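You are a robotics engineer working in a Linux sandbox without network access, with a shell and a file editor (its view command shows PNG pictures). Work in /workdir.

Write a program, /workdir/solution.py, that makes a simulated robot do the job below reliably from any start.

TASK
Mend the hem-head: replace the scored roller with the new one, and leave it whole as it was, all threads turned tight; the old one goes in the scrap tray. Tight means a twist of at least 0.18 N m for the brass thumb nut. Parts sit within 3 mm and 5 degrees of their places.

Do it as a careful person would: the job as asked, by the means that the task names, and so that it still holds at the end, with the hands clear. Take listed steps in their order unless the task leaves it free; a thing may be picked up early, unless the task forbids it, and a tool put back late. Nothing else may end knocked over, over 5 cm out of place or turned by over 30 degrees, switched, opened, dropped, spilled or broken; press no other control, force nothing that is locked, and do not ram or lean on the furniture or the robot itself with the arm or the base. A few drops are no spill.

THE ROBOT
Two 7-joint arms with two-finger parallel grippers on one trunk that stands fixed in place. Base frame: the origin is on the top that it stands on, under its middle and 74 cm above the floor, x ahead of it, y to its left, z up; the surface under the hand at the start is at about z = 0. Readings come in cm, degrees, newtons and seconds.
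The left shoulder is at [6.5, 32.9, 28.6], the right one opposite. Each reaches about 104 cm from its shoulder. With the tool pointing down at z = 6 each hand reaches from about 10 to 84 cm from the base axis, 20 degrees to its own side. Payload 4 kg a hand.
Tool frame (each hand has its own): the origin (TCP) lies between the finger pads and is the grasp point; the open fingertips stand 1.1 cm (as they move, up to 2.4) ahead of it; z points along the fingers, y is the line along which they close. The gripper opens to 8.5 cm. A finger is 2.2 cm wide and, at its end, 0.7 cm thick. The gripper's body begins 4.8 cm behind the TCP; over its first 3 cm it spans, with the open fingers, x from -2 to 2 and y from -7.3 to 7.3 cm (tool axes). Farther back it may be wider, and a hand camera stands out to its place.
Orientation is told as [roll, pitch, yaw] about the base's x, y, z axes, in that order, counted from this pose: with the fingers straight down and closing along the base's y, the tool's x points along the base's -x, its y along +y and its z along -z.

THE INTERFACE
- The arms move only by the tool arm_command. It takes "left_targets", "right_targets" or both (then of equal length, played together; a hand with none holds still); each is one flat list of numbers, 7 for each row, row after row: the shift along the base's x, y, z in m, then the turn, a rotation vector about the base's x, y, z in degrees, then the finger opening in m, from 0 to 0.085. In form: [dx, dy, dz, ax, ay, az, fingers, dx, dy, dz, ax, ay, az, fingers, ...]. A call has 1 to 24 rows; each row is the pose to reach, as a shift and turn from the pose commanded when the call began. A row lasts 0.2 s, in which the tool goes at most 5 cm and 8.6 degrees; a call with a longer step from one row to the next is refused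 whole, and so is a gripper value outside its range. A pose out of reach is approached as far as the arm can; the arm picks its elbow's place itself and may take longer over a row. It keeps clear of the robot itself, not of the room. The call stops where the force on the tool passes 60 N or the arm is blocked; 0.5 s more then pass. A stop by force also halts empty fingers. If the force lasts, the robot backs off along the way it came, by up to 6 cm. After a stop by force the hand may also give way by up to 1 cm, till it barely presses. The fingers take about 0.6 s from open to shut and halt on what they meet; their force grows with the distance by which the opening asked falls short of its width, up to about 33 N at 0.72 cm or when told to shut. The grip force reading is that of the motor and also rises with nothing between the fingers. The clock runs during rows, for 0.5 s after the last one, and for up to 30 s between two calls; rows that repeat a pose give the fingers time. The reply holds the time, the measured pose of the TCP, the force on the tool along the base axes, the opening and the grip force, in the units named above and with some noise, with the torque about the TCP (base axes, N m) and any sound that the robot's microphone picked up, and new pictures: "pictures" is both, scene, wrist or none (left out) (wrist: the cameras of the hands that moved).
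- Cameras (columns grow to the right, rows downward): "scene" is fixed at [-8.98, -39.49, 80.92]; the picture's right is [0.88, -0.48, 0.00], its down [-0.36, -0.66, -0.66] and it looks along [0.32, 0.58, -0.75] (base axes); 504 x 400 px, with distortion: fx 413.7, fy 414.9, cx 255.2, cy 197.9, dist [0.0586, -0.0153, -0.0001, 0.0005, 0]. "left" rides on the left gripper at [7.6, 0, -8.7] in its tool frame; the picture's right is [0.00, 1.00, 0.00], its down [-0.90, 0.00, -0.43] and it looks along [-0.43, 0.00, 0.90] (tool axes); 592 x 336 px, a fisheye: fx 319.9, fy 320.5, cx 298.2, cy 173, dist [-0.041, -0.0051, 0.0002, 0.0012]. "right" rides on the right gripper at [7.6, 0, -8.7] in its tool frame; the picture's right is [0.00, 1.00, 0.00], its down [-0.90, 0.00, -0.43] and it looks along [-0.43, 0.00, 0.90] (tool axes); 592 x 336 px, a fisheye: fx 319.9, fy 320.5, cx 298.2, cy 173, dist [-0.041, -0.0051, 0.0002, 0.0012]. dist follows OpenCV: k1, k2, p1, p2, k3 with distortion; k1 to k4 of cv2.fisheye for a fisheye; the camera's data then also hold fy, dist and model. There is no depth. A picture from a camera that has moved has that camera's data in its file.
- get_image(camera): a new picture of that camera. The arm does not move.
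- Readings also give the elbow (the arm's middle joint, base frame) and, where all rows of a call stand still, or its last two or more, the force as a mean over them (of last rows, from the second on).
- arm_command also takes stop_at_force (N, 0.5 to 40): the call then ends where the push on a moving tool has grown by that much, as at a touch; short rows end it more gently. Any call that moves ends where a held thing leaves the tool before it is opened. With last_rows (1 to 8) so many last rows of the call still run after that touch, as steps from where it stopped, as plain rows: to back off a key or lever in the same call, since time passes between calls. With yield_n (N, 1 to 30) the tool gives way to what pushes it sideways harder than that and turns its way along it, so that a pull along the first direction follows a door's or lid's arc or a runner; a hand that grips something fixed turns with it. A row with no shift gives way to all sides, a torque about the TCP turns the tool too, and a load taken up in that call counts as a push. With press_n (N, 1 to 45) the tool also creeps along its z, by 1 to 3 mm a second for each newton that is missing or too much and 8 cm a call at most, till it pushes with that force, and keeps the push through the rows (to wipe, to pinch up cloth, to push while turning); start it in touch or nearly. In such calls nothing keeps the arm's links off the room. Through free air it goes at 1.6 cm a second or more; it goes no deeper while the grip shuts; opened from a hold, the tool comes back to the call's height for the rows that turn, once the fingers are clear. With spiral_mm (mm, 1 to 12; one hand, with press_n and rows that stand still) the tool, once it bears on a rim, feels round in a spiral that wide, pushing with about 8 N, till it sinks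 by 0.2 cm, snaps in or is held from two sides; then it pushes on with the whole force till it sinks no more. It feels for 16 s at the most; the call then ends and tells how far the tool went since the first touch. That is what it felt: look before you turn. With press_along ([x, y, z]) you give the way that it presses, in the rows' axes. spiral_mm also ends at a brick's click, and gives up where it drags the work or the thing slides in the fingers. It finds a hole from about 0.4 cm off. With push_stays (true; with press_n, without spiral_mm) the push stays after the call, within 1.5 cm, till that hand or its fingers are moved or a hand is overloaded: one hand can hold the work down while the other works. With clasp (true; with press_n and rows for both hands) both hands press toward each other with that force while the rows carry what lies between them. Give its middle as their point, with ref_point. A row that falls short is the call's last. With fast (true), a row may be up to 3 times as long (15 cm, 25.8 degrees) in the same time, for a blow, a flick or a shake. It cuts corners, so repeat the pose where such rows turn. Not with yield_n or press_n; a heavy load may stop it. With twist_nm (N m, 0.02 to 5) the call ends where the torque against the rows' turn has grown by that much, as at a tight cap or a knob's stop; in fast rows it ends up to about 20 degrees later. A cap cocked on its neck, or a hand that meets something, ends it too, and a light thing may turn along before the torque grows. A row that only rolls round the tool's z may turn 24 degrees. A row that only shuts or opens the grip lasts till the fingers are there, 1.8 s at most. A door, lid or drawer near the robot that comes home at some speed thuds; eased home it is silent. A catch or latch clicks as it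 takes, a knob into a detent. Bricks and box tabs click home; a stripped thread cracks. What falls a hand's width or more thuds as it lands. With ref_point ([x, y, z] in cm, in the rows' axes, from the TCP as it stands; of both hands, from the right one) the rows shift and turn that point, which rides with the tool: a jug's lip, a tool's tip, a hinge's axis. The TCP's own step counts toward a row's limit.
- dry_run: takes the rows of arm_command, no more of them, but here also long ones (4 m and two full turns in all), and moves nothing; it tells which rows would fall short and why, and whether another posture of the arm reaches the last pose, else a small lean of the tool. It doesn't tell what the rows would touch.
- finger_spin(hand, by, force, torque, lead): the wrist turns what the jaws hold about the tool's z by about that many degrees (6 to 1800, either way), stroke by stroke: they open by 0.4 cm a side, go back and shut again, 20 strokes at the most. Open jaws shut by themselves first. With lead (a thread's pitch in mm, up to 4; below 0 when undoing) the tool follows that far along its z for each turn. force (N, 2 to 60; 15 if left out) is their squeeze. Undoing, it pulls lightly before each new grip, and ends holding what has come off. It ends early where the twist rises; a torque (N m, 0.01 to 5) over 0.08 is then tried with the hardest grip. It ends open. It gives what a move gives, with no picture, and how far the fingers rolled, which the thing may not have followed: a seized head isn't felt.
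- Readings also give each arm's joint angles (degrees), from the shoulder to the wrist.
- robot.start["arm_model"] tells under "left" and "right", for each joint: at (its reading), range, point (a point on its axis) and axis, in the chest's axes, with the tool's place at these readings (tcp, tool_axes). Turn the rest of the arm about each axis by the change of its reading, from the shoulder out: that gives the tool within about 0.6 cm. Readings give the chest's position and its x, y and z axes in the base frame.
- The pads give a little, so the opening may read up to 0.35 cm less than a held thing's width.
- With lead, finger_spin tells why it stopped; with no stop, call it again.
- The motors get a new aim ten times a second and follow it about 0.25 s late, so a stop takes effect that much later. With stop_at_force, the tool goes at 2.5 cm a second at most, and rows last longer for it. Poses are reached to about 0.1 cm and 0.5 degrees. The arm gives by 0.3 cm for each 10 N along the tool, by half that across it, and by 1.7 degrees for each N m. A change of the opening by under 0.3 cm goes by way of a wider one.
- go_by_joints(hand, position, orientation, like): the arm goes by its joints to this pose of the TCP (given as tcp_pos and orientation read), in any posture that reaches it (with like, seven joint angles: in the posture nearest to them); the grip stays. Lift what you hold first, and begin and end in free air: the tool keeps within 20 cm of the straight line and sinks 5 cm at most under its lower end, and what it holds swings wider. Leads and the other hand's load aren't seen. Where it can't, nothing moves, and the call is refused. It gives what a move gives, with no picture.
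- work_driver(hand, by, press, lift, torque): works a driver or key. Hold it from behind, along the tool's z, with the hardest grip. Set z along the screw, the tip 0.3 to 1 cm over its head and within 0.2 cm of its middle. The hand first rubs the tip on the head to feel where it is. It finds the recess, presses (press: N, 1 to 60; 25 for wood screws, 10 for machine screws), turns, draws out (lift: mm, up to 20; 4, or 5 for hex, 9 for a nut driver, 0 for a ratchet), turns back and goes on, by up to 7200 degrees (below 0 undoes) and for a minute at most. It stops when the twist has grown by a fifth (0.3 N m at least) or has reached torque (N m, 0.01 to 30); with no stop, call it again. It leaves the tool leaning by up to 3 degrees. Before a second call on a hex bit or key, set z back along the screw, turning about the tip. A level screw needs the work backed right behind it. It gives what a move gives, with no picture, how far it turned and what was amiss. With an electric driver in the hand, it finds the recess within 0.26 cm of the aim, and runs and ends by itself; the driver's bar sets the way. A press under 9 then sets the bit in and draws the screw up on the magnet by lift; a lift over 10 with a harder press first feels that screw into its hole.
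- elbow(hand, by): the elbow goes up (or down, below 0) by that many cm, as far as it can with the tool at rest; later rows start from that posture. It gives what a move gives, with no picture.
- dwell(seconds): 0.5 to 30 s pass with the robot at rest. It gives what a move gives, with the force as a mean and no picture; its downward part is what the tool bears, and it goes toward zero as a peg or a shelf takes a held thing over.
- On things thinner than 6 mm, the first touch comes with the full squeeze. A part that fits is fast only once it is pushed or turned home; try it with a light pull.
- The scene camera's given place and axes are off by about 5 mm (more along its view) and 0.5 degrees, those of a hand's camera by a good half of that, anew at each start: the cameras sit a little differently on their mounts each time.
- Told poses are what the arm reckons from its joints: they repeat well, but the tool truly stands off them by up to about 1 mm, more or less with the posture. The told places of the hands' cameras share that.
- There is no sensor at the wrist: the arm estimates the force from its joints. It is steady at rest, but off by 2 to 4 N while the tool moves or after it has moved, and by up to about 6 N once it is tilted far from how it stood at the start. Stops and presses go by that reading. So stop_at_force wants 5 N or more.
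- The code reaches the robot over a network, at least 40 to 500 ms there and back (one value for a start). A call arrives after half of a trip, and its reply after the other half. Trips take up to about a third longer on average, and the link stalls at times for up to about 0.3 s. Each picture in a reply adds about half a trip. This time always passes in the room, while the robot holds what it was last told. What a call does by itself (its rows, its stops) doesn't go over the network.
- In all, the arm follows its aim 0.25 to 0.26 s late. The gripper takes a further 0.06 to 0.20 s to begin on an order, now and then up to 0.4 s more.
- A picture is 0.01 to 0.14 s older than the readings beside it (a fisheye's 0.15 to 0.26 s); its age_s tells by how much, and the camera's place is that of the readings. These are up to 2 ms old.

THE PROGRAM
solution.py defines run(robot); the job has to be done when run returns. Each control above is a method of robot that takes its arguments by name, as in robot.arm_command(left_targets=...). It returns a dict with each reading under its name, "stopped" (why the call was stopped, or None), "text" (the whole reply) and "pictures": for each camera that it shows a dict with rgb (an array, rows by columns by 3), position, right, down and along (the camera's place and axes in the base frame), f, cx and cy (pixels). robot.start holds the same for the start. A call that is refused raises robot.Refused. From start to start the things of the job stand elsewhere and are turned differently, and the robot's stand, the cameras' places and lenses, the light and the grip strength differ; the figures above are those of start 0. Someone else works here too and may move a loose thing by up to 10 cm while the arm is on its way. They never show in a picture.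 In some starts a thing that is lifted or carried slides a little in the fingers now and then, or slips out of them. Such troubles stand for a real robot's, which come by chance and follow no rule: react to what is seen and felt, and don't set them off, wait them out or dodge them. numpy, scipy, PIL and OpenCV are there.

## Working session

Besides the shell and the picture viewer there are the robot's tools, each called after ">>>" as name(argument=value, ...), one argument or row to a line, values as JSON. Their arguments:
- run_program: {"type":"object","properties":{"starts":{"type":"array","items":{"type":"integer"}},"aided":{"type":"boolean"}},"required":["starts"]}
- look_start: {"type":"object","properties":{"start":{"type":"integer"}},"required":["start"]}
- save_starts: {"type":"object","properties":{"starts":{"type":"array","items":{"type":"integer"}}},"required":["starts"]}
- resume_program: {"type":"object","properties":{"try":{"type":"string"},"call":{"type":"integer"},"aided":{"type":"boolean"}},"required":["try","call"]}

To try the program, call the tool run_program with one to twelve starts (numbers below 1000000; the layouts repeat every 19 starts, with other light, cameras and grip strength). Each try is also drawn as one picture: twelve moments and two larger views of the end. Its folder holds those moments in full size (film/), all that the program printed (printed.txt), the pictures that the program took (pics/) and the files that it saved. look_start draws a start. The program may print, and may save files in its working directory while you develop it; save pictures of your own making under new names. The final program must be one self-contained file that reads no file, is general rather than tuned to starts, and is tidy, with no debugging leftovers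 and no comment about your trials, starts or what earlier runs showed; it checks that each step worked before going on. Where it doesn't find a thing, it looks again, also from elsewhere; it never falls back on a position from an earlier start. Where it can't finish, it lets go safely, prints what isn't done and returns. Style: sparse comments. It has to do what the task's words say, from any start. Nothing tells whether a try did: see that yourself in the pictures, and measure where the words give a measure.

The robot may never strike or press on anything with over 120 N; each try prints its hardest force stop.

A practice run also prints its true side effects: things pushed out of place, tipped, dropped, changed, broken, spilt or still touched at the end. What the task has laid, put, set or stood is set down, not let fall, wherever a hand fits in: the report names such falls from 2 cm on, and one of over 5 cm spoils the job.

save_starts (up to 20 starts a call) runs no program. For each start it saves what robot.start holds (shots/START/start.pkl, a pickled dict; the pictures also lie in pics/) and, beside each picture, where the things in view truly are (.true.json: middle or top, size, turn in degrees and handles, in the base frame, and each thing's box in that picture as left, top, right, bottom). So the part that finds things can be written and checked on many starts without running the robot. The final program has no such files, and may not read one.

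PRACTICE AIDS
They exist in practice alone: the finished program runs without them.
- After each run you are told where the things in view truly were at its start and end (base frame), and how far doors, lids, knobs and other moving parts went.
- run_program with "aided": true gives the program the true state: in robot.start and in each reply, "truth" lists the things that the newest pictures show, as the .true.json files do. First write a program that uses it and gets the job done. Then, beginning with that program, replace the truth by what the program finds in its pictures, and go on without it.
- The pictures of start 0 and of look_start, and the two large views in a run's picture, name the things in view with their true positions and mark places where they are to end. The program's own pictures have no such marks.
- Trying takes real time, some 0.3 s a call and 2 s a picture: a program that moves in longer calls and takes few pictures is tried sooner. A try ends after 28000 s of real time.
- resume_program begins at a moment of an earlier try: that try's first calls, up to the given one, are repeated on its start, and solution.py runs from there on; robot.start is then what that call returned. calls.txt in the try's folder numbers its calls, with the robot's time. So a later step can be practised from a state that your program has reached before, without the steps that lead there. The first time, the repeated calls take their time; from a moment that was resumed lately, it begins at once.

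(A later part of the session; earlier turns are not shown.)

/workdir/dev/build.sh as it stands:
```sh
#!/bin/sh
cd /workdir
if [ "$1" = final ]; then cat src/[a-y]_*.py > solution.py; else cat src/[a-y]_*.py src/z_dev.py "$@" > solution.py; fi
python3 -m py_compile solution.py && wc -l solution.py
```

```bash
cd /workdir; MAX=16 python3 dev/rep.py 'runs/026*' | sed -E 's/array//g; s/yaw [-0-9.]+$//; s/right hand out of reach: //' | cut -c1-150
```

```text
## runs/026_start34
  search shaft nut | fallen 159 shaft nut 0.49 [8.34 6.95 0.9 ] T 180 err [-0.06 0.05 0. ] true [8.4, 6.9, 0.9] tilt 180 
  lay_aside shaft  | choose [ 9.05 6.93 2.94 -0.11 30. -179.79] (([2.69]), ([2.5]))
  lay_aside shaft  | confirm 174 0.59 [8.29 6.99 1.8 ] [180. 0. 0.2] err [-0.11 0.09 0. ] true [8.4, 6.9, 0.9] tilt 180 
  lay_aside shaft  | choose [ 26.59 -9.32 1.79 -55.92 -46.92 -230. ] (([3.54]), ([2.06]))
  lay_aside shaft  | lower gap 1.67
  lay_aside shaft  | choose [ 26.59 -9.32 1.79 -55.92 -46.92 -230. ] (([3.54]), ([2.06]))
  lay_aside shaft  | lower gap 1.58
  lay_aside shaft  | choose [ 29.41 -9.68 1.79 55.92 46.92 -50. ] (([3.81]), ([3.2]))
  lay_aside shaft  | lower gap 0.76
  search shaft nut | fallen 240 shaft nut 0.67 [27.71 -8.09 1.5 ] T 90 err [0.01 0.01 0. ] true [27.7, -8.1, 1.5] tilt 90 
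  refit new roller | choose [32.84 5.31 2.88 0. 0. 0. ] (([2.83]), ([5.5]))
  refit new roller | choose [32.81 5.3 2.88 0. 0. 0. ] (([3.2]), ([5.5]))
  refit bridge | ! 396 stopped in row 10 (right hand): the held thing left the tool
  search bridge | fallen 407 bridge 0.9 [29.83 -8.95 0.6 ] T 0 err [ 0.03 -0.05 0. ] true [29.8, -8.9, 0.6] tilt 0 
  refit shaft nut | choose [ 27.2 -7.44 2.86 -30.56 -25.81 -229.81] (([5.1]), ([11.]))
  refit shaft nut | confirm 441 0.0 [28.3 -8.74 1.5 ] [-90. -45. 40.2] err [ 3.82 -1.06 0.6 ] true [23.9, -7.0, 0.9] tilt 0 
## runs/026_start35
  lay_aside post n | regard 90 0.74 [-0.08 0.02 -2.53] [-0. 3.3 -0. ] err [ 0.11 -0.05 0.22] true [15.9, 3.0, 6.9] tilt 0 
  lay_aside post n | lower gap 0.29
  lay_aside bevell | ! 189 stopped in row 11 (right hand): the held thing left the tool
  search bevelled  | fallen 200 bevelled roller 0.78 [18.97 15.97 9.02] T 0 err [-0.03 -0.03 0.02] true [19.0, 16.0, 9.0] tilt 0 
  search spacer | fallen 246 spacer 0.87 [18.61 4.71 0.6 ] T 0 err [0.01 0.01 0. ] true [18.6, 4.7, 0.6] tilt 180 
  refit bevelled r | ! 346 stopped in row 7 (right hand): the held thing left the tool
  search bevelled  | fallen 356 bevelled roller 0.77 [ 32.74 -35.55 0.9 ] T 0 err [-0.06 -0.05 -0. ] true [32.8, -35.5, 0.9] tilt 0 
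  review scored ro | choose [ 11.24 -15.76 3.54 -10. 17.32 -150. ] (([1.]), ([7.43]))
## runs/026_start36
  search shaft nut | fallen 329 shaft nut 0.78 [22.16 5.4 0.9 ] T 0 err [ 0.06 -0. 0. ] true [22.1, 5.4, 0.9] tilt 0 
  review scored ro | choose [ 10.99 -15.9 3.54 -10. 17.32 -150. ] (([1.]), ([7.78]))
## runs/026_start37
  review scored ro | choose [ 11.04 -15.81 3.54 -10. 17.32 -150. ] (([1.]), ([7.78]))
## runs/026_start38
  refit bevelled r | confirm 283 0.83 [30.59 16.05 0. ] [ 0. 0. 180.] err [-0.21 -0.05 0. ] true [30.8, 16.1, 0.9] tilt 0 
  review scored ro | choose [ 13.14 -12.65 3.43 -5.66 1.99 -150. ] (([1.]), ([5.66]))
## runs/026_start39
  lay_aside shaft  | regard 153 0.73 [-0.22 -0.02 -2.6 ] [-0. 3.7 -0. ] err [0.1 0.05 0.18] true [26.5, 4.0, 6.8] tilt 1 
  review scored ro | choose [ 11.18 -15.94 3.54 -10. 17.32 -150. ] (([1.]), ([7.78]))
## runs/026_start40
  lay_aside spacer | regard 212 0.87 [ 0.16 -0.01 -2.57] [-0. 0.6 -0. ] err [-0.25 -0.03 0.02] true [44.7, -11.0, 6.5] tilt 0 
  refit new roller | find 241 new roller 0.5 [24.06 -3.29 0. ] [0. 0. 0.] err [-0.04 -0.09 0. ] true [24.1, -3.2, 1.0] tilt 0 
  refit spacer | regard 270 0.87 [ 0.01 -0.01 -2.58] [-0. 0.5 -0. ] err [-0.21 -0.08 0.01] true [19.0, 16.0, 14.5] tilt 0 
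  refit bevelled r | find 281 bevelled roller 0.83 [ 23.49 -17.74 0. ] [0. 0. 0.] err [-0.21 -0.14 0. ] true [23.7, -17.6, 0.9] tilt 0 
  search bevelled  | fallen 293 bevelled roller 0.87 [ 23.56 -17.58 0.9 ] T 0 err [-0.14 0.02 0. ] true [23.7, -17.6, 0.9] tilt 0 
  search bevelled  | choose [ 23.54 -17.55 2.3 -1.98 2.25 -135. ] (([3.]), ([11.93]))
  search bevelled  | confirm 310 0.72 [ 23.45 -17.67 0. ] [ 0. 0. 177.3] err [-0.25 -0.07 -0. ] true [23.7, -17.6, 0.9] tilt 0 
  refit bridge | find 325 bridge 0.84 [ 33.46 -11.55 0. ] [ 0. 0. 25.3] err [-0.24 -0.05 0. ] true [33.7, -11.5, 0.6] tilt 0 
  review scored ro | choose [ 11.18 -15.65 3.56 -15. 25.98 -150. ] (([1.]), ([7.38]))
## runs/026_start42
## runs/026_start44
  lay_aside shaft  | regard 153 0.76 [-0.22 0.03 -2.61] [0. 3. 0.] err [0.13 0.04 0.15] true [20.0, -5.0, 6.9] tilt 0 
  refit new roller | choose [28.25 1.8 2.88 0. 0. 0. ] (([1.8]), ([4.5]))
  refit new roller | choose [28.3 1.77 2.88 0. 0. 0. ] (([2.12]), ([4.]))
  review scored ro | choose [ 11.27 -15.84 3.54 -10. 17.32 -150. ] (([1.]), ([8.14]))
## runs/026_start48
  refit new roller | choose [31.22 19.89 2.88 0. 0. 0. ] (([2.5]), ([2.06]))
  refit shaft nut | ! 330 stopped in row 7 (right hand): the held thing left the tool
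  search shaft nut | fallen 341 shaft nut 0.65 [26.35 2.99 1.3 ] T 46 err [0.05 0.09 0.1 ] true [26.3, 2.9, 1.2] tilt 46 
  refit shaft nut | confirm 356 0.41 [26.8 3.47 0.68] [ 47.6 -2.1 -40.1] err [0.06 0.07 0.08] true [26.3, 2.9, 1.2] tilt 46 
  lay_aside shaft  | choose [ 37.88 -19.59 2.55 -16.9 36.25 -155. ] (([14.43]), ([3.]))
  review scored ro | choose [ 11.34 -15.55 3.52 -20. 34.64 -150. ] (([1.]), ([4.74]))
## runs/026_start54
  review scored ro | choose [ 11.06 -15.54 3.54 -10. 17.32 -150. ] (([0.5]), ([7.43]))
## runs/026_start55
  search post nut | fallen 403 post nut 0.73 [22.23 -0.03 0.9 ] T 0 err [-0.07 -0.03 -0. ] true [22.3, 0.0, 0.9] tilt 0 
  review scored ro | choose [ 11.16 -15.66 3.56 -15. 25.98 -150. ] (([1.]), ([8.14]))
```

```bash
cd /workdir && dev/build.sh final && wc -l solution.py && sed -n 1,480p solution.py
```

```text
1363 solution.py
1363 solution.py
"""Replace the scored roller of the hem-head. Lengths in cm, angles in degrees, base frame."""
from contextlib import suppress
from dataclasses import dataclass
from itertools import islice, product

import cv2
import numpy as np
from scipy import ndimage
from scipy.optimize import least_squares
from scipy.spatial.transform import Rotation

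UP = np.array([0.0, 0.0, 1.0])
ORIGIN = np.zeros(3)

SHOULDER = np.array([6.0, -33.0, 28.6])
COLUMNS = np.array([(0.0, 0.0), (6.0, -33.0), (6.0, 33.0)])     # the trunk and the arms' bases
UPPER_ARM, FOREARM = 42.1, 31.4
EASY_JOINTS = (-15, -10, 0, 30, -85, 20, -160), (100, 90, 0, 140, 85, 105, 160)
WRIST_RISE = 31.0           # from the TCP up to the wrist joint
FOLDED = 25.2               # the wrist comes no nearer to the shoulder
STRETCHED = 72.0            # and gets no farther from it
EASY_YAW = -150.0           # the wrist turns freely by 80 degrees either way from here
STROKE = 110.0
STROKES = 30
YAWS = np.arange(-275, 0, 15)
TIPS = (-40, 73)            # how far the hand tips near the table, camera down and camera up
WIDE = 8.5
PLAY = 1.5                  # how much wider than a part the fingers open
PAD = 1.1                   # half the width of a finger
CROOKED = 8.0               # a part tilted by more than this is not level
HOVER = 6.0
HIGH = 33.0                 # above everything on the table
OUTLOOKS = ((28, 10, -10), (38, -26, -30), (32, -4, -90), (36, -12, -180), (25, 14, -180), (24, 22, -100))
REST, LEFT_REST = np.array([32.0, -10.0, HIGH]), np.array([21.0, 75.0, 38.0])
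SLACK = np.array([0.4, 0.4, 0.6, 2, 2, 2])      # how far the hand may stand off the state that it holds
TRIES = 9

STUD_GAP = 7.2
STUD_TOP = 12.4
PLATE_TOP = 1.2
TRAY_FLOOR = 0.4
WASHER = (0, 0, 4.6)        # brass, fixed under the roller
PITCH = 0.125
THREAD = 0.72               # how far a nut travels on its thread
SNUG = 0.25                 # N m
TWISTS = (0.36, 0.3, 0.25)  # N m, the first that the grip can give

# Red-green and green-blue log ratios relative to the table's, and their spreads.
TABLE = (-0.02, 0.0, 0.11, 0.065)
BRASS = (0.16, 0.56, 0.24, 0.36)
BRONZE = (0.25, 0.52, 0.24, 0.33)
BLUE = (-0.41, -0.61, 0.3, 0.33)
STEEL = (-0.03, -0.2, 0.15, 0.13)
RUST = (0.24, 0.13, 0.14, 0.16)
RED = (0.95, -0.08, 0.55, 0.3)
GREEN = (-0.105, -0.105, 0.035, 0.045)
GLARE = 258
OPPONENT = np.array([[1 / 3, 1, 0], [1 / 3, -1, 1], [1 / 3, 0, -1]], np.float32)


class Setback(Exception):
    """A step went wrong and may be tried again."""


# ---------------------------------------------------------------- geometry

def turn(*vector):
    return Rotation.from_rotvec(vector, degrees=True).as_matrix()


def wrap(angle, period=360):
    return (angle + period / 2) % period - period / 2


def length(v):
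    return np.linalg.norm(v, axis=-1)


def first(pair):
    return pair[0]


def at_height(place, z):
    return np.array([place[0], place[1], z], float)


@dataclass
class Pose:
    place: np.ndarray
    axes: np.ndarray

    def __call__(self, points):
        return np.asarray(points) @ self.axes.T + self.place

    def __mul__(self, other):
        return Pose(self(other.place), self.axes @ other.axes)

    def inverse(self):
        return Pose(-self.place @ self.axes, self.axes.T)

    def nudged(self, step):
        return self * Pose(np.asarray(step[:3], float), turn(*step[3:]))

    @property
    def yaw(self):
        return np.degrees(np.arctan2(self.axes[1, 0], self.axes[0, 0]))

    @property
    def tilt(self):
        return np.degrees(np.arccos(np.clip(self.axes[2, 2], -1, 1)))


def level(place, yaw=0.0):
    return Pose(np.array(place, float), turn(0, 0, yaw))


def hand_pose(state):
    """A state is x, y, z, lean about x and y, yaw. The hand's z is up, its y the closing line, its camera at -x."""
    return Pose(np.array(state[:3], float), turn(state[3], state[4], 0) @ turn(0, 0, state[5]))


def hand_state(pose):
    swing = Rotation.align_vectors([pose.axes[:, 2]], [UP])[0]
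    yaw = Pose(pose.place, swing.as_matrix().T @ pose.axes).yaw
    return np.r_[pose.place, swing.as_rotvec(degrees=True)[:2], EASY_YAW + wrap(yaw - EASY_YAW)]


def wrist_offset(state):
    return hand_pose(state)(WRIST_RISE * UP) - SHOULDER


def posture(pose, shoulder=SHOULDER):
    """The joint angles for this pose of the hand, with the elbow straight up."""
    wrist = pose(WRIST_RISE * UP) - shoulder
    bend = np.arccos(np.clip((wrist @ wrist - UPPER_ARM ** 2 - FOREARM ** 2) / (2 * UPPER_ARM * FOREARM), -1, 1))
    lift = np.arctan2(length(wrist[:2]), wrist[2]) - np.angle(UPPER_ARM + FOREARM * np.exp(1j * bend))
    pan, lift, bend = np.degrees([np.arctan2(wrist[1], wrist[0]), lift, bend])
    rest = (turn(0, 0, pan) @ turn(0, lift + bend, 0)).T @ pose.axes * [1, -1, -1]
    return np.r_[pan, lift, 0, bend, Rotation.from_matrix(rest).as_euler("ZYZ", degrees=True) * [-1, 1, -1]]


def strain(start, goal):
    """By how many degrees the joints leave their easy ranges on this way."""
    states = np.linspace(start, goal, 5)
    joints = np.unwrap([posture(hand_pose(state)) for state in states], period=360, axis=0)[1:]
    joints[:, 0] -= 0.4 * length(states[1:, 3:5])       # the elbow swings out as the hand leans
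    return np.abs(joints - np.clip(joints, *EASY_JOINTS)).sum()


def reaching(place, yaw, tip=0.0, point=ORIGIN):
    """The state with this point of the hand at this place, leaning where the arm's reach calls for it."""
    out = at_height(place - SHOULDER, 0)
    axis = np.cross(UP, out / length(out))
    for lean in sorted(range(-60, 41), key=abs):
        state = np.r_[ORIGIN, (tip * turn(0, 0, yaw)[:, 1] + lean * axis)[:2], yaw]
        state[:3] = place - hand_pose(state)(point)
        if FOLDED <= length(wrist_offset(state)) <= STRETCHED - 2:
            break
    return state


def backed(state, by):
    return np.r_[hand_pose(state)(by * UP), state[3:]]


def raised(state, by):
    return state + [0, 0, by, 0, 0, 0]


def fingertip(opening):
    """How far the fingertips stand ahead of the TCP."""
    return np.interp(opening, [0.5, 3.0, 4.3, 5.6, 7.0, 8.5], [2.43, 2.36, 2.22, 1.98, 1.63, 1.1])


def gripper_solids(opening):
    """Corner points of the fingers and their links, in the hand's frame."""
    y, z = opening / 2, -fingertip(opening)
    finger = [(y, z), (y + 0.8, z), (y + 1.7, z + 1), (y + 2.2, z + 4), (y, z + 4)]
    links = [(y, z + 4), (y + 3.2, z + 4.2), (y + 3.4, z + 6), (6.5, 8), (0, 8), (0, 4.8)]
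    return [np.array([(x, side * a, b) for a, b in outline for x in (-half, 0, half)])
            for outline, half in ((finger, 1.15), (links, 2.0)) for side in (-1, 1)]


def hand_points(opening):
    camera = [(x, y, 6.5) for x in (-9.8, -7.6, -5.4) for y in (-2.2, 0, 2.2)]
    wrist = [(x, y, 15) for x in (-8.5, -3) for y in (-4.5, 0, 4.5)] + [(4.5, y, 9) for y in (-3, 0, 3)]
    forearm = [(x, y, z) for x, y in ((-5, 0), (5, 0), (0, -5), (0, 5)) for z in range(16, 37, 5)]
    return np.concatenate([*gripper_solids(opening), camera, wrist, forearm])


def righting(slant):
    """The tip of the hand that brings a part held at this slant nearest to upright, and the tilt that remains."""
    tip = np.clip(-slant, *TIPS)
    return tip, abs(slant + tip)


# ---------------------------------------------------------------- parts
# An edge model has a row per sample: point, tangent and the normals of the two faces that meet there.

def ring(radius, z, face_a, face_b, count=48, x=0.0):
    """A circular edge; the faces' normals are given as (outward, upward)."""
    angle = np.linspace(0, 2 * np.pi, count, endpoint=False)
    out = np.column_stack([np.cos(angle), np.sin(angle), np.zeros(count)])
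    faces = [a * out + b * UP for a, b in (face_a, face_b)]
    return np.stack([radius * out + [x, 0, z], np.cross(UP, out), *faces], axis=1)


def bore(radius, low, high, x=0.0):
    return [ring(radius, low, (0, -1), (0, -1), 24, x), ring(radius, high, (0, 1), (0, 1), 24, x)]


def turned(*profile):
    """The edges of a round body whose outer wall runs upward through these (radius, height) corners."""
    faces = [(0, -1), *(np.diff(profile, axis=0)[:, ::-1] * [1, -1]), (0, 1)]
    return [ring(*corner, below, above) for corner, below, above in zip(profile, faces, faces[1:])]


def drum(radius, low, high, chamfer):
    return turned((radius - chamfer, low), (radius, low + chamfer), (radius, high - chamfer), (radius - chamfer, high))


def box(*size):
    half, unit = np.array(size) / 2, np.eye(3)
    return [np.array([[(s * unit[i] + a * unit[j] + b * unit[k] + UP) * half, unit[i], a * unit[j], b * unit[k]]
                      for s in np.linspace(-0.85, 0.85, count)])
            for i, j, k, count in ((0, 1, 2, 24), (1, 2, 0, 12), (2, 0, 1, 3)) for a in (-1, 1) for b in (-1, 1)]


@dataclass(eq=False)
class Part:
    """A part's frame has its origin in the middle of its foot."""
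    name: str
    size: tuple
    colour: tuple
    edges: np.ndarray
    grip: float = 0.0       # height of the fingertips over the foot when it is held
    seat: float = 0.0       # height of the foot in the assembled head
    station: float = 0.0    # distance from the shaft toward the second stud
    rests: tuple = (0, 90)  # the tilts at which it can lie on a flat surface
    home: Pose = None       # where it belongs, as the camera sees it
    pose: Pose = None       # where it was last seen

    def __post_init__(self):
        self.edges = np.concatenate(self.edges)
        self.length, self.width, self.height = self.size
        self.middle = self.height / 2 * UP
        self.round = self.length == self.width
        self.sided = 180 in self.rests
        self.threaded = self.colour == BRASS

    @property
    def on_head(self):
        return bool(self.pose and self.home) and self.on_stud(self.pose)

    @property
    def on_edge(self):
        return not self.round and abs(self.pose.axes[2, 1]) > 0.7

    def on_stud(self, pose):
        centred = length((pose.place - self.home.place)[:2]) < 0.5
        return centred and pose.tilt < CROOKED and self.seat - 0.5 < pose.place[2] < STUD_TOP

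    def seen_at(self, pose):
        """Notes a new pose, taking the ends not to have changed places."""
        swapped = bool(self.pose) and abs(wrap(pose.yaw - self.pose.yaw)) > 90
        self.pose = pose * level(ORIGIN, 180 * swapped)

    def lowest(self, pose):
        return pose(self.edges[:, 0])[:, 2].min()

    def about(self, middle, axes):
        return Pose(middle - axes @ self.middle, axes)

    def slant(self, grasp):
        """How far it is turned from upright about the closing line, counted the way that is easier to undo."""
        angle = np.degrees(np.arctan2(grasp.axes[0, 2], grasp.axes[2, 2]))
        return wrap(angle + np.mean(TIPS), 360 if self.sided else 180) - np.mean(TIPS)

    def attitudes(self, tilts):
        """A coarse set of the ways in which it may lie at these tilts."""
        yaws = range(0, 360, 45 if self.round else 90)
        return [turn(*tilt * turn(0, 0, yaw)[0]) for tilt in tilts for yaw in (yaws if tilt % 180 else [0])]

    def grasps(self):
        """Pairs of a cost and a state in which the pads lie on either side of the part."""
        middle, pads = self.pose(self.middle), (PAD - fingertip(self.width)) * UP
        along = self.pose.axes[:, 2 if self.round else 0]
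        yaws = YAWS + wrap(np.degrees(np.arctan2(along[1], along[0])) - YAWS[0], 15)
        for yaw, tip in product(yaws, range(TIPS[0], 41, 10)):
            axes = hand_pose(reaching(middle, yaw, tip, pads)).axes
            z = max(self.lowest(self.pose) + self.grip + PAD * np.abs(axes[2]).sum(), middle[2])
            state = reaching(at_height(middle, z), yaw, tip, pads)
            grasp = hand_pose(state).inverse() * self.pose
            skew = length(grasp.axes[1, [2] if self.round else [0, 2]])
            regrasps = 6 * (grasp.tilt > CROOKED) + righting(self.slant(grasp))[1] / 15
            swapped = not self.round and abs(grasp.yaw) > 90
            yield 25 * skew + regrasps + 3 * swapped + abs(tip) / 40, state


def make_parts():
    roller = drum(2.81, 0, 2, 0.145) + bore(0.65, 0.14, 1.86)
    spacer = drum(1.3, 0, 1.2, 0.05) + bore(0.645, 0.09, 1.11)
    bevel = turned((2.46, 0), (2.52, 0.06), (2.52, 0.88), (1.62, 1.8)) + bore(0.66, 0.16, 1.64)
    bridge = box(10.4, 3.0, 1.2) + bore(0.47, 0, 1.2, STUD_GAP / 2) + bore(0.47, 0, 1.2, -STUD_GAP / 2)
    nut = turned((0.94, 0), (1.425, 0.78), (1.5, 0.855), (1.5, 1.725), (1.425, 1.8)) + bore(0.45, 0.02, 1.78)
    return (Part("scrap tray", (13, 11, 2.8), RED, box(13, 11, 2.8)),
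            Part("scored roller", (5.6, 5.6, 2.0), RUST, roller, 0.9, 4.9),
            Part("new roller", (5.6, 5.6, 2.0), STEEL, roller, 0.9, 4.9),
            Part("spacer", (2.6, 2.6, 1.2), BRONZE, spacer, 0.22, 6.9),
            Part("bevelled roller", (5.0, 5.0, 1.8), STEEL, bevel, 0.15, 8.1, 0, (0, 90, 180)),
            Part("bridge", (10.4, 3.0, 1.2), BLUE, bridge, 0.22, 10.0, STUD_GAP / 2),
            Part("shaft nut", (3.0, 3.0, 1.8), BRASS, nut, 0.35, 11.2, 0, (0, 46, 90, 180)),
            Part("post nut", (3.0, 3.0, 1.8), BRASS, nut, 0.35, 11.2, STUD_GAP, (0, 46, 90, 180)))


# ---------------------------------------------------------------- vision

def sample(image, pixels):
    flat = pixels.reshape(-1, 2)
    padded = np.resize(flat, (len(flat) // 512 + 1, 512, 2)).astype(np.float32)
    values = cv2.remap(image, padded, None, cv2.INTER_LINEAR, borderMode=cv2.BORDER_REPLICATE)
    return values.reshape(-1, *image.shape[2:])[:len(flat)].reshape(pixels.shape[:-1] + image.shape[2:])


def is_colour(tint, colour):
    return length((tint - colour[:2]) / colour[2:]) < 1


def lenient_mean(scores):
    """A mean over views that makes little of the worst, in which the thing may be hidden."""
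    return (scores.sum() - 0.8 * scores.min()) / (len(scores) - 0.8)


class View:
    """A picture of the hand's fisheye camera. `mount` corrects the camera's told pose."""

    def __init__(self, picture, mount, hidden_by=()):
        self.told = Pose(np.array(picture["position"], float),
                         np.column_stack([picture[k] for k in ("right", "down", "along")]))
        self.camera = self.told.nudged(mount)
        self.focal = np.array([picture["f"], picture["fy"]])
        self.centre = np.array([picture["cx"], picture["cy"]])
        self.lens = np.r_[np.array(picture["dist"])[::-1], 1.0]
        self.image = cv2.GaussianBlur(picture["rgb"].astype(np.float32), (0, 0), 0.8) + 12
        self.open = np.zeros(self.image.shape[:2], np.float32)
        self.open[4:-4, 12:-12] = 1
        for solid in hidden_by:
            self.hide(solid)

    def silhouette(self, solid, margin):
        outline = cv2.convexHull(np.round(self.project(solid)).astype(np.int32))
        mask = cv2.fillConvexPoly(np.zeros(self.open.shape, np.uint8), outline, 1)
        return cv2.polylines(mask, [outline], True, 1, 2 * margin + 1) > 0

    def hide(self, solid):
        self.open[self.silhouette(solid, 2)] = 0

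    def overlap(self, mask, solid):
        """How well the solid's silhouette and the patch of the mask round it cover each other."""
        inside, around = (self.silhouette(solid, margin) & (self.open > 0) for margin in (0, 8))
        return np.count_nonzero(mask & inside) / max(np.count_nonzero(inside | mask & around), 1)

    def project(self, points):
        local = (points - self.camera.place) @ self.camera.axes
        radius = np.maximum(length(local[..., :2]), 1e-9)
        angle = np.minimum(np.arctan2(radius, local[..., 2]), 1.5)
        scale = angle * np.polyval(self.lens, angle ** 2) / radius
        return local[..., :2] * scale[..., None] * self.focal + self.centre

    def shows(self, points):
        return sample(self.open, self.project(points)) > 0.5

    def tint(self, points):
        return np.log(sample(self.image, self.project(points))) @ OPPONENT[:, 1:]

    def edges(self, model, pose):
        """The model's visible samples: points, normals in the picture, and weights that favour outlines."""
        points = pose(model[:, 0])
        sight = (self.camera.place - points) @ pose.axes
        facing = np.einsum("nkj,nj->nk", model[:, 2:], sight) > 0
        keep = facing.any(axis=1) & self.shows(points)
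        along = self.project(points + 0.01 * model[:, 1] @ pose.axes.T) - self.project(points)
        normals = along[:, ::-1] * [1, -1] / np.maximum(length(along), 1e-9)[:, None]
        return model[keep, 0], normals[keep], np.where(facing.all(axis=1), 0.5, 1.0)[keep]

    def match(self, model, pose, reach):
        """Pairs each visible sample with the best edge within `reach` pixels along its normal."""
        points, normals, weights = self.edges(model, pose)
        pixels = self.project(pose(points))
        offsets = np.arange(-reach - 1, reach + 1.01, 0.25)
        line = pixels[:, None] + offsets[:, None] * normals[:, None]
        side = normals[:, None, ::-1] * [1, -1]
        profile = sum(sample(self.image, line + s * side) for s in (-1.2, 0, 1.2))
        profile = profile / profile.mean(axis=1, keepdims=True) @ OPPONENT * [1, 1.5, 1.5]
        slope = length(profile[:, 4:] - profile[:, :-4])
        middle, offsets = slope[:, 2:-2], offsets[4:-4]
        peak = middle >= ndimage.maximum_filter1d(slope, 5, axis=1)[:, 2:-2]
        merit = middle * peak * np.exp(-0.7 * (offsets / reach) ** 2)
        weights = weights * np.clip((merit.max(axis=1) - 0.02) / 0.05, 0, 1)
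        return points, normals, pixels + offsets[merit.argmax(axis=1), None] * normals, weights

    def misses(self, matches, pose):
        points, normals, targets, _ = matches
        return np.sum((self.project(pose(points)) - targets) * normals, axis=1)

    def residuals(self, matches, pose, reach):
        miss = self.misses(matches, pose) * 3 / reach
        return matches[3] * np.sign(miss) * np.sqrt(np.log1p(miss ** 2))


def support(views, model, pose):
    """The share of the visible model that lies on edges of the pictures."""
    found = total = 0.0
    for view in views:
        matches = view.match(model, pose, 3)
        found += np.sum(matches[3] * np.exp(-0.5 * view.misses(matches, pose) ** 2))
        total += view.edges(model, pose)[2].sum()
    return found / max(total, 45)


def fit(views, model, pose, freedom, reaches=(6, 4, 2, 2), axes=np.eye(3)):
    """Refines a pose on the pictures' edges; `freedom` is its likely error along and about `axes`."""
    basis = np.kron(np.eye(2), pose.axes.T @ axes) @ np.diag(freedom)[:, np.array(freedom) > 0]
    step = np.zeros(basis.shape[1])

    def errors(trial, found, reach):
        moved = pose.nudged(basis @ trial)
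        return np.concatenate([trial] + [v.residuals(m, moved, reach) for v, m in zip(views, found)])

    for reach in reaches:
        found = [view.match(model, pose.nudged(basis @ step), reach) for view in views]
        step = least_squares(errors, step, method="lm", ftol=1e-4, args=(found, reach)).x
    pose = pose.nudged(basis @ step)
    return support(views, model, pose), pose


def calibrate(views, model, pose):
    """Fits the camera's mount together with the place of a fixed model that was seen from all round."""
    spread = np.array([0.3, 0.3, 0.3, 0.3, 0.3, 0.3, 1, 1, 0.01, 0.01, 0.01, 5])
    step = np.zeros(12)

    def apply(trial):
        for view in views:
            view.camera = view.told.nudged((trial * spread)[:6])
        return pose.nudged((trial * spread)[6:])

    def errors(trial, found, reach):
        moved = apply(trial)
        return np.concatenate([trial] + [v.residuals(m, moved, reach) for v, m in zip(views, found)])

    for reach in (20, 14, 10, 7, 5, 3, 2, 2):
        moved = apply(step)
        found = [view.match(model, moved, reach) for view in views]
        step = least_squares(errors, step, method="lm", ftol=1e-5, args=(found, reach)).x
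    moved = apply(step)
    return support(views, model, moved), moved, (step * spread)[:6]


def plane(low, high, pitch, z):
    x, y = np.meshgrid(np.arange(low[0], high[0], pitch), np.arange(low[1], high[1], pitch), indexing="ij")
    return np.dstack([x, y, np.full(x.shape, float(z))])


def footprint(part, pose, points, margin=0.0):
    local = level(pose(part.middle), pose.yaw).inverse()(points)
    if part.round:
        return length(local[..., :2]) < part.width / 2 + margin
    return np.all(np.abs(local[..., :2]) < np.array(part.size[:2]) / 2 + margin, axis=-1)


def patches(share, seen, points, part, count):
    """The level poses at which a map of colour shares best matches the part's footprint."""
    pitch = points[1, 0, 0] - points[0, 0, 0]
    half = pitch * np.ceil((length(np.array(part.size[:2])) / 2 + 2) / pitch)
    kernel = plane((-half, -half), (half + pitch / 2, half + pitch / 2), pitch, 0)

    def mean_in(mask):
        weights = (mask / mask.sum()).astype(np.float32)
        found, shown = (cv2.filter2D(m.astype(np.float32), -1, weights, borderType=cv2.BORDER_CONSTANT)
                        for m in (share, seen))
```

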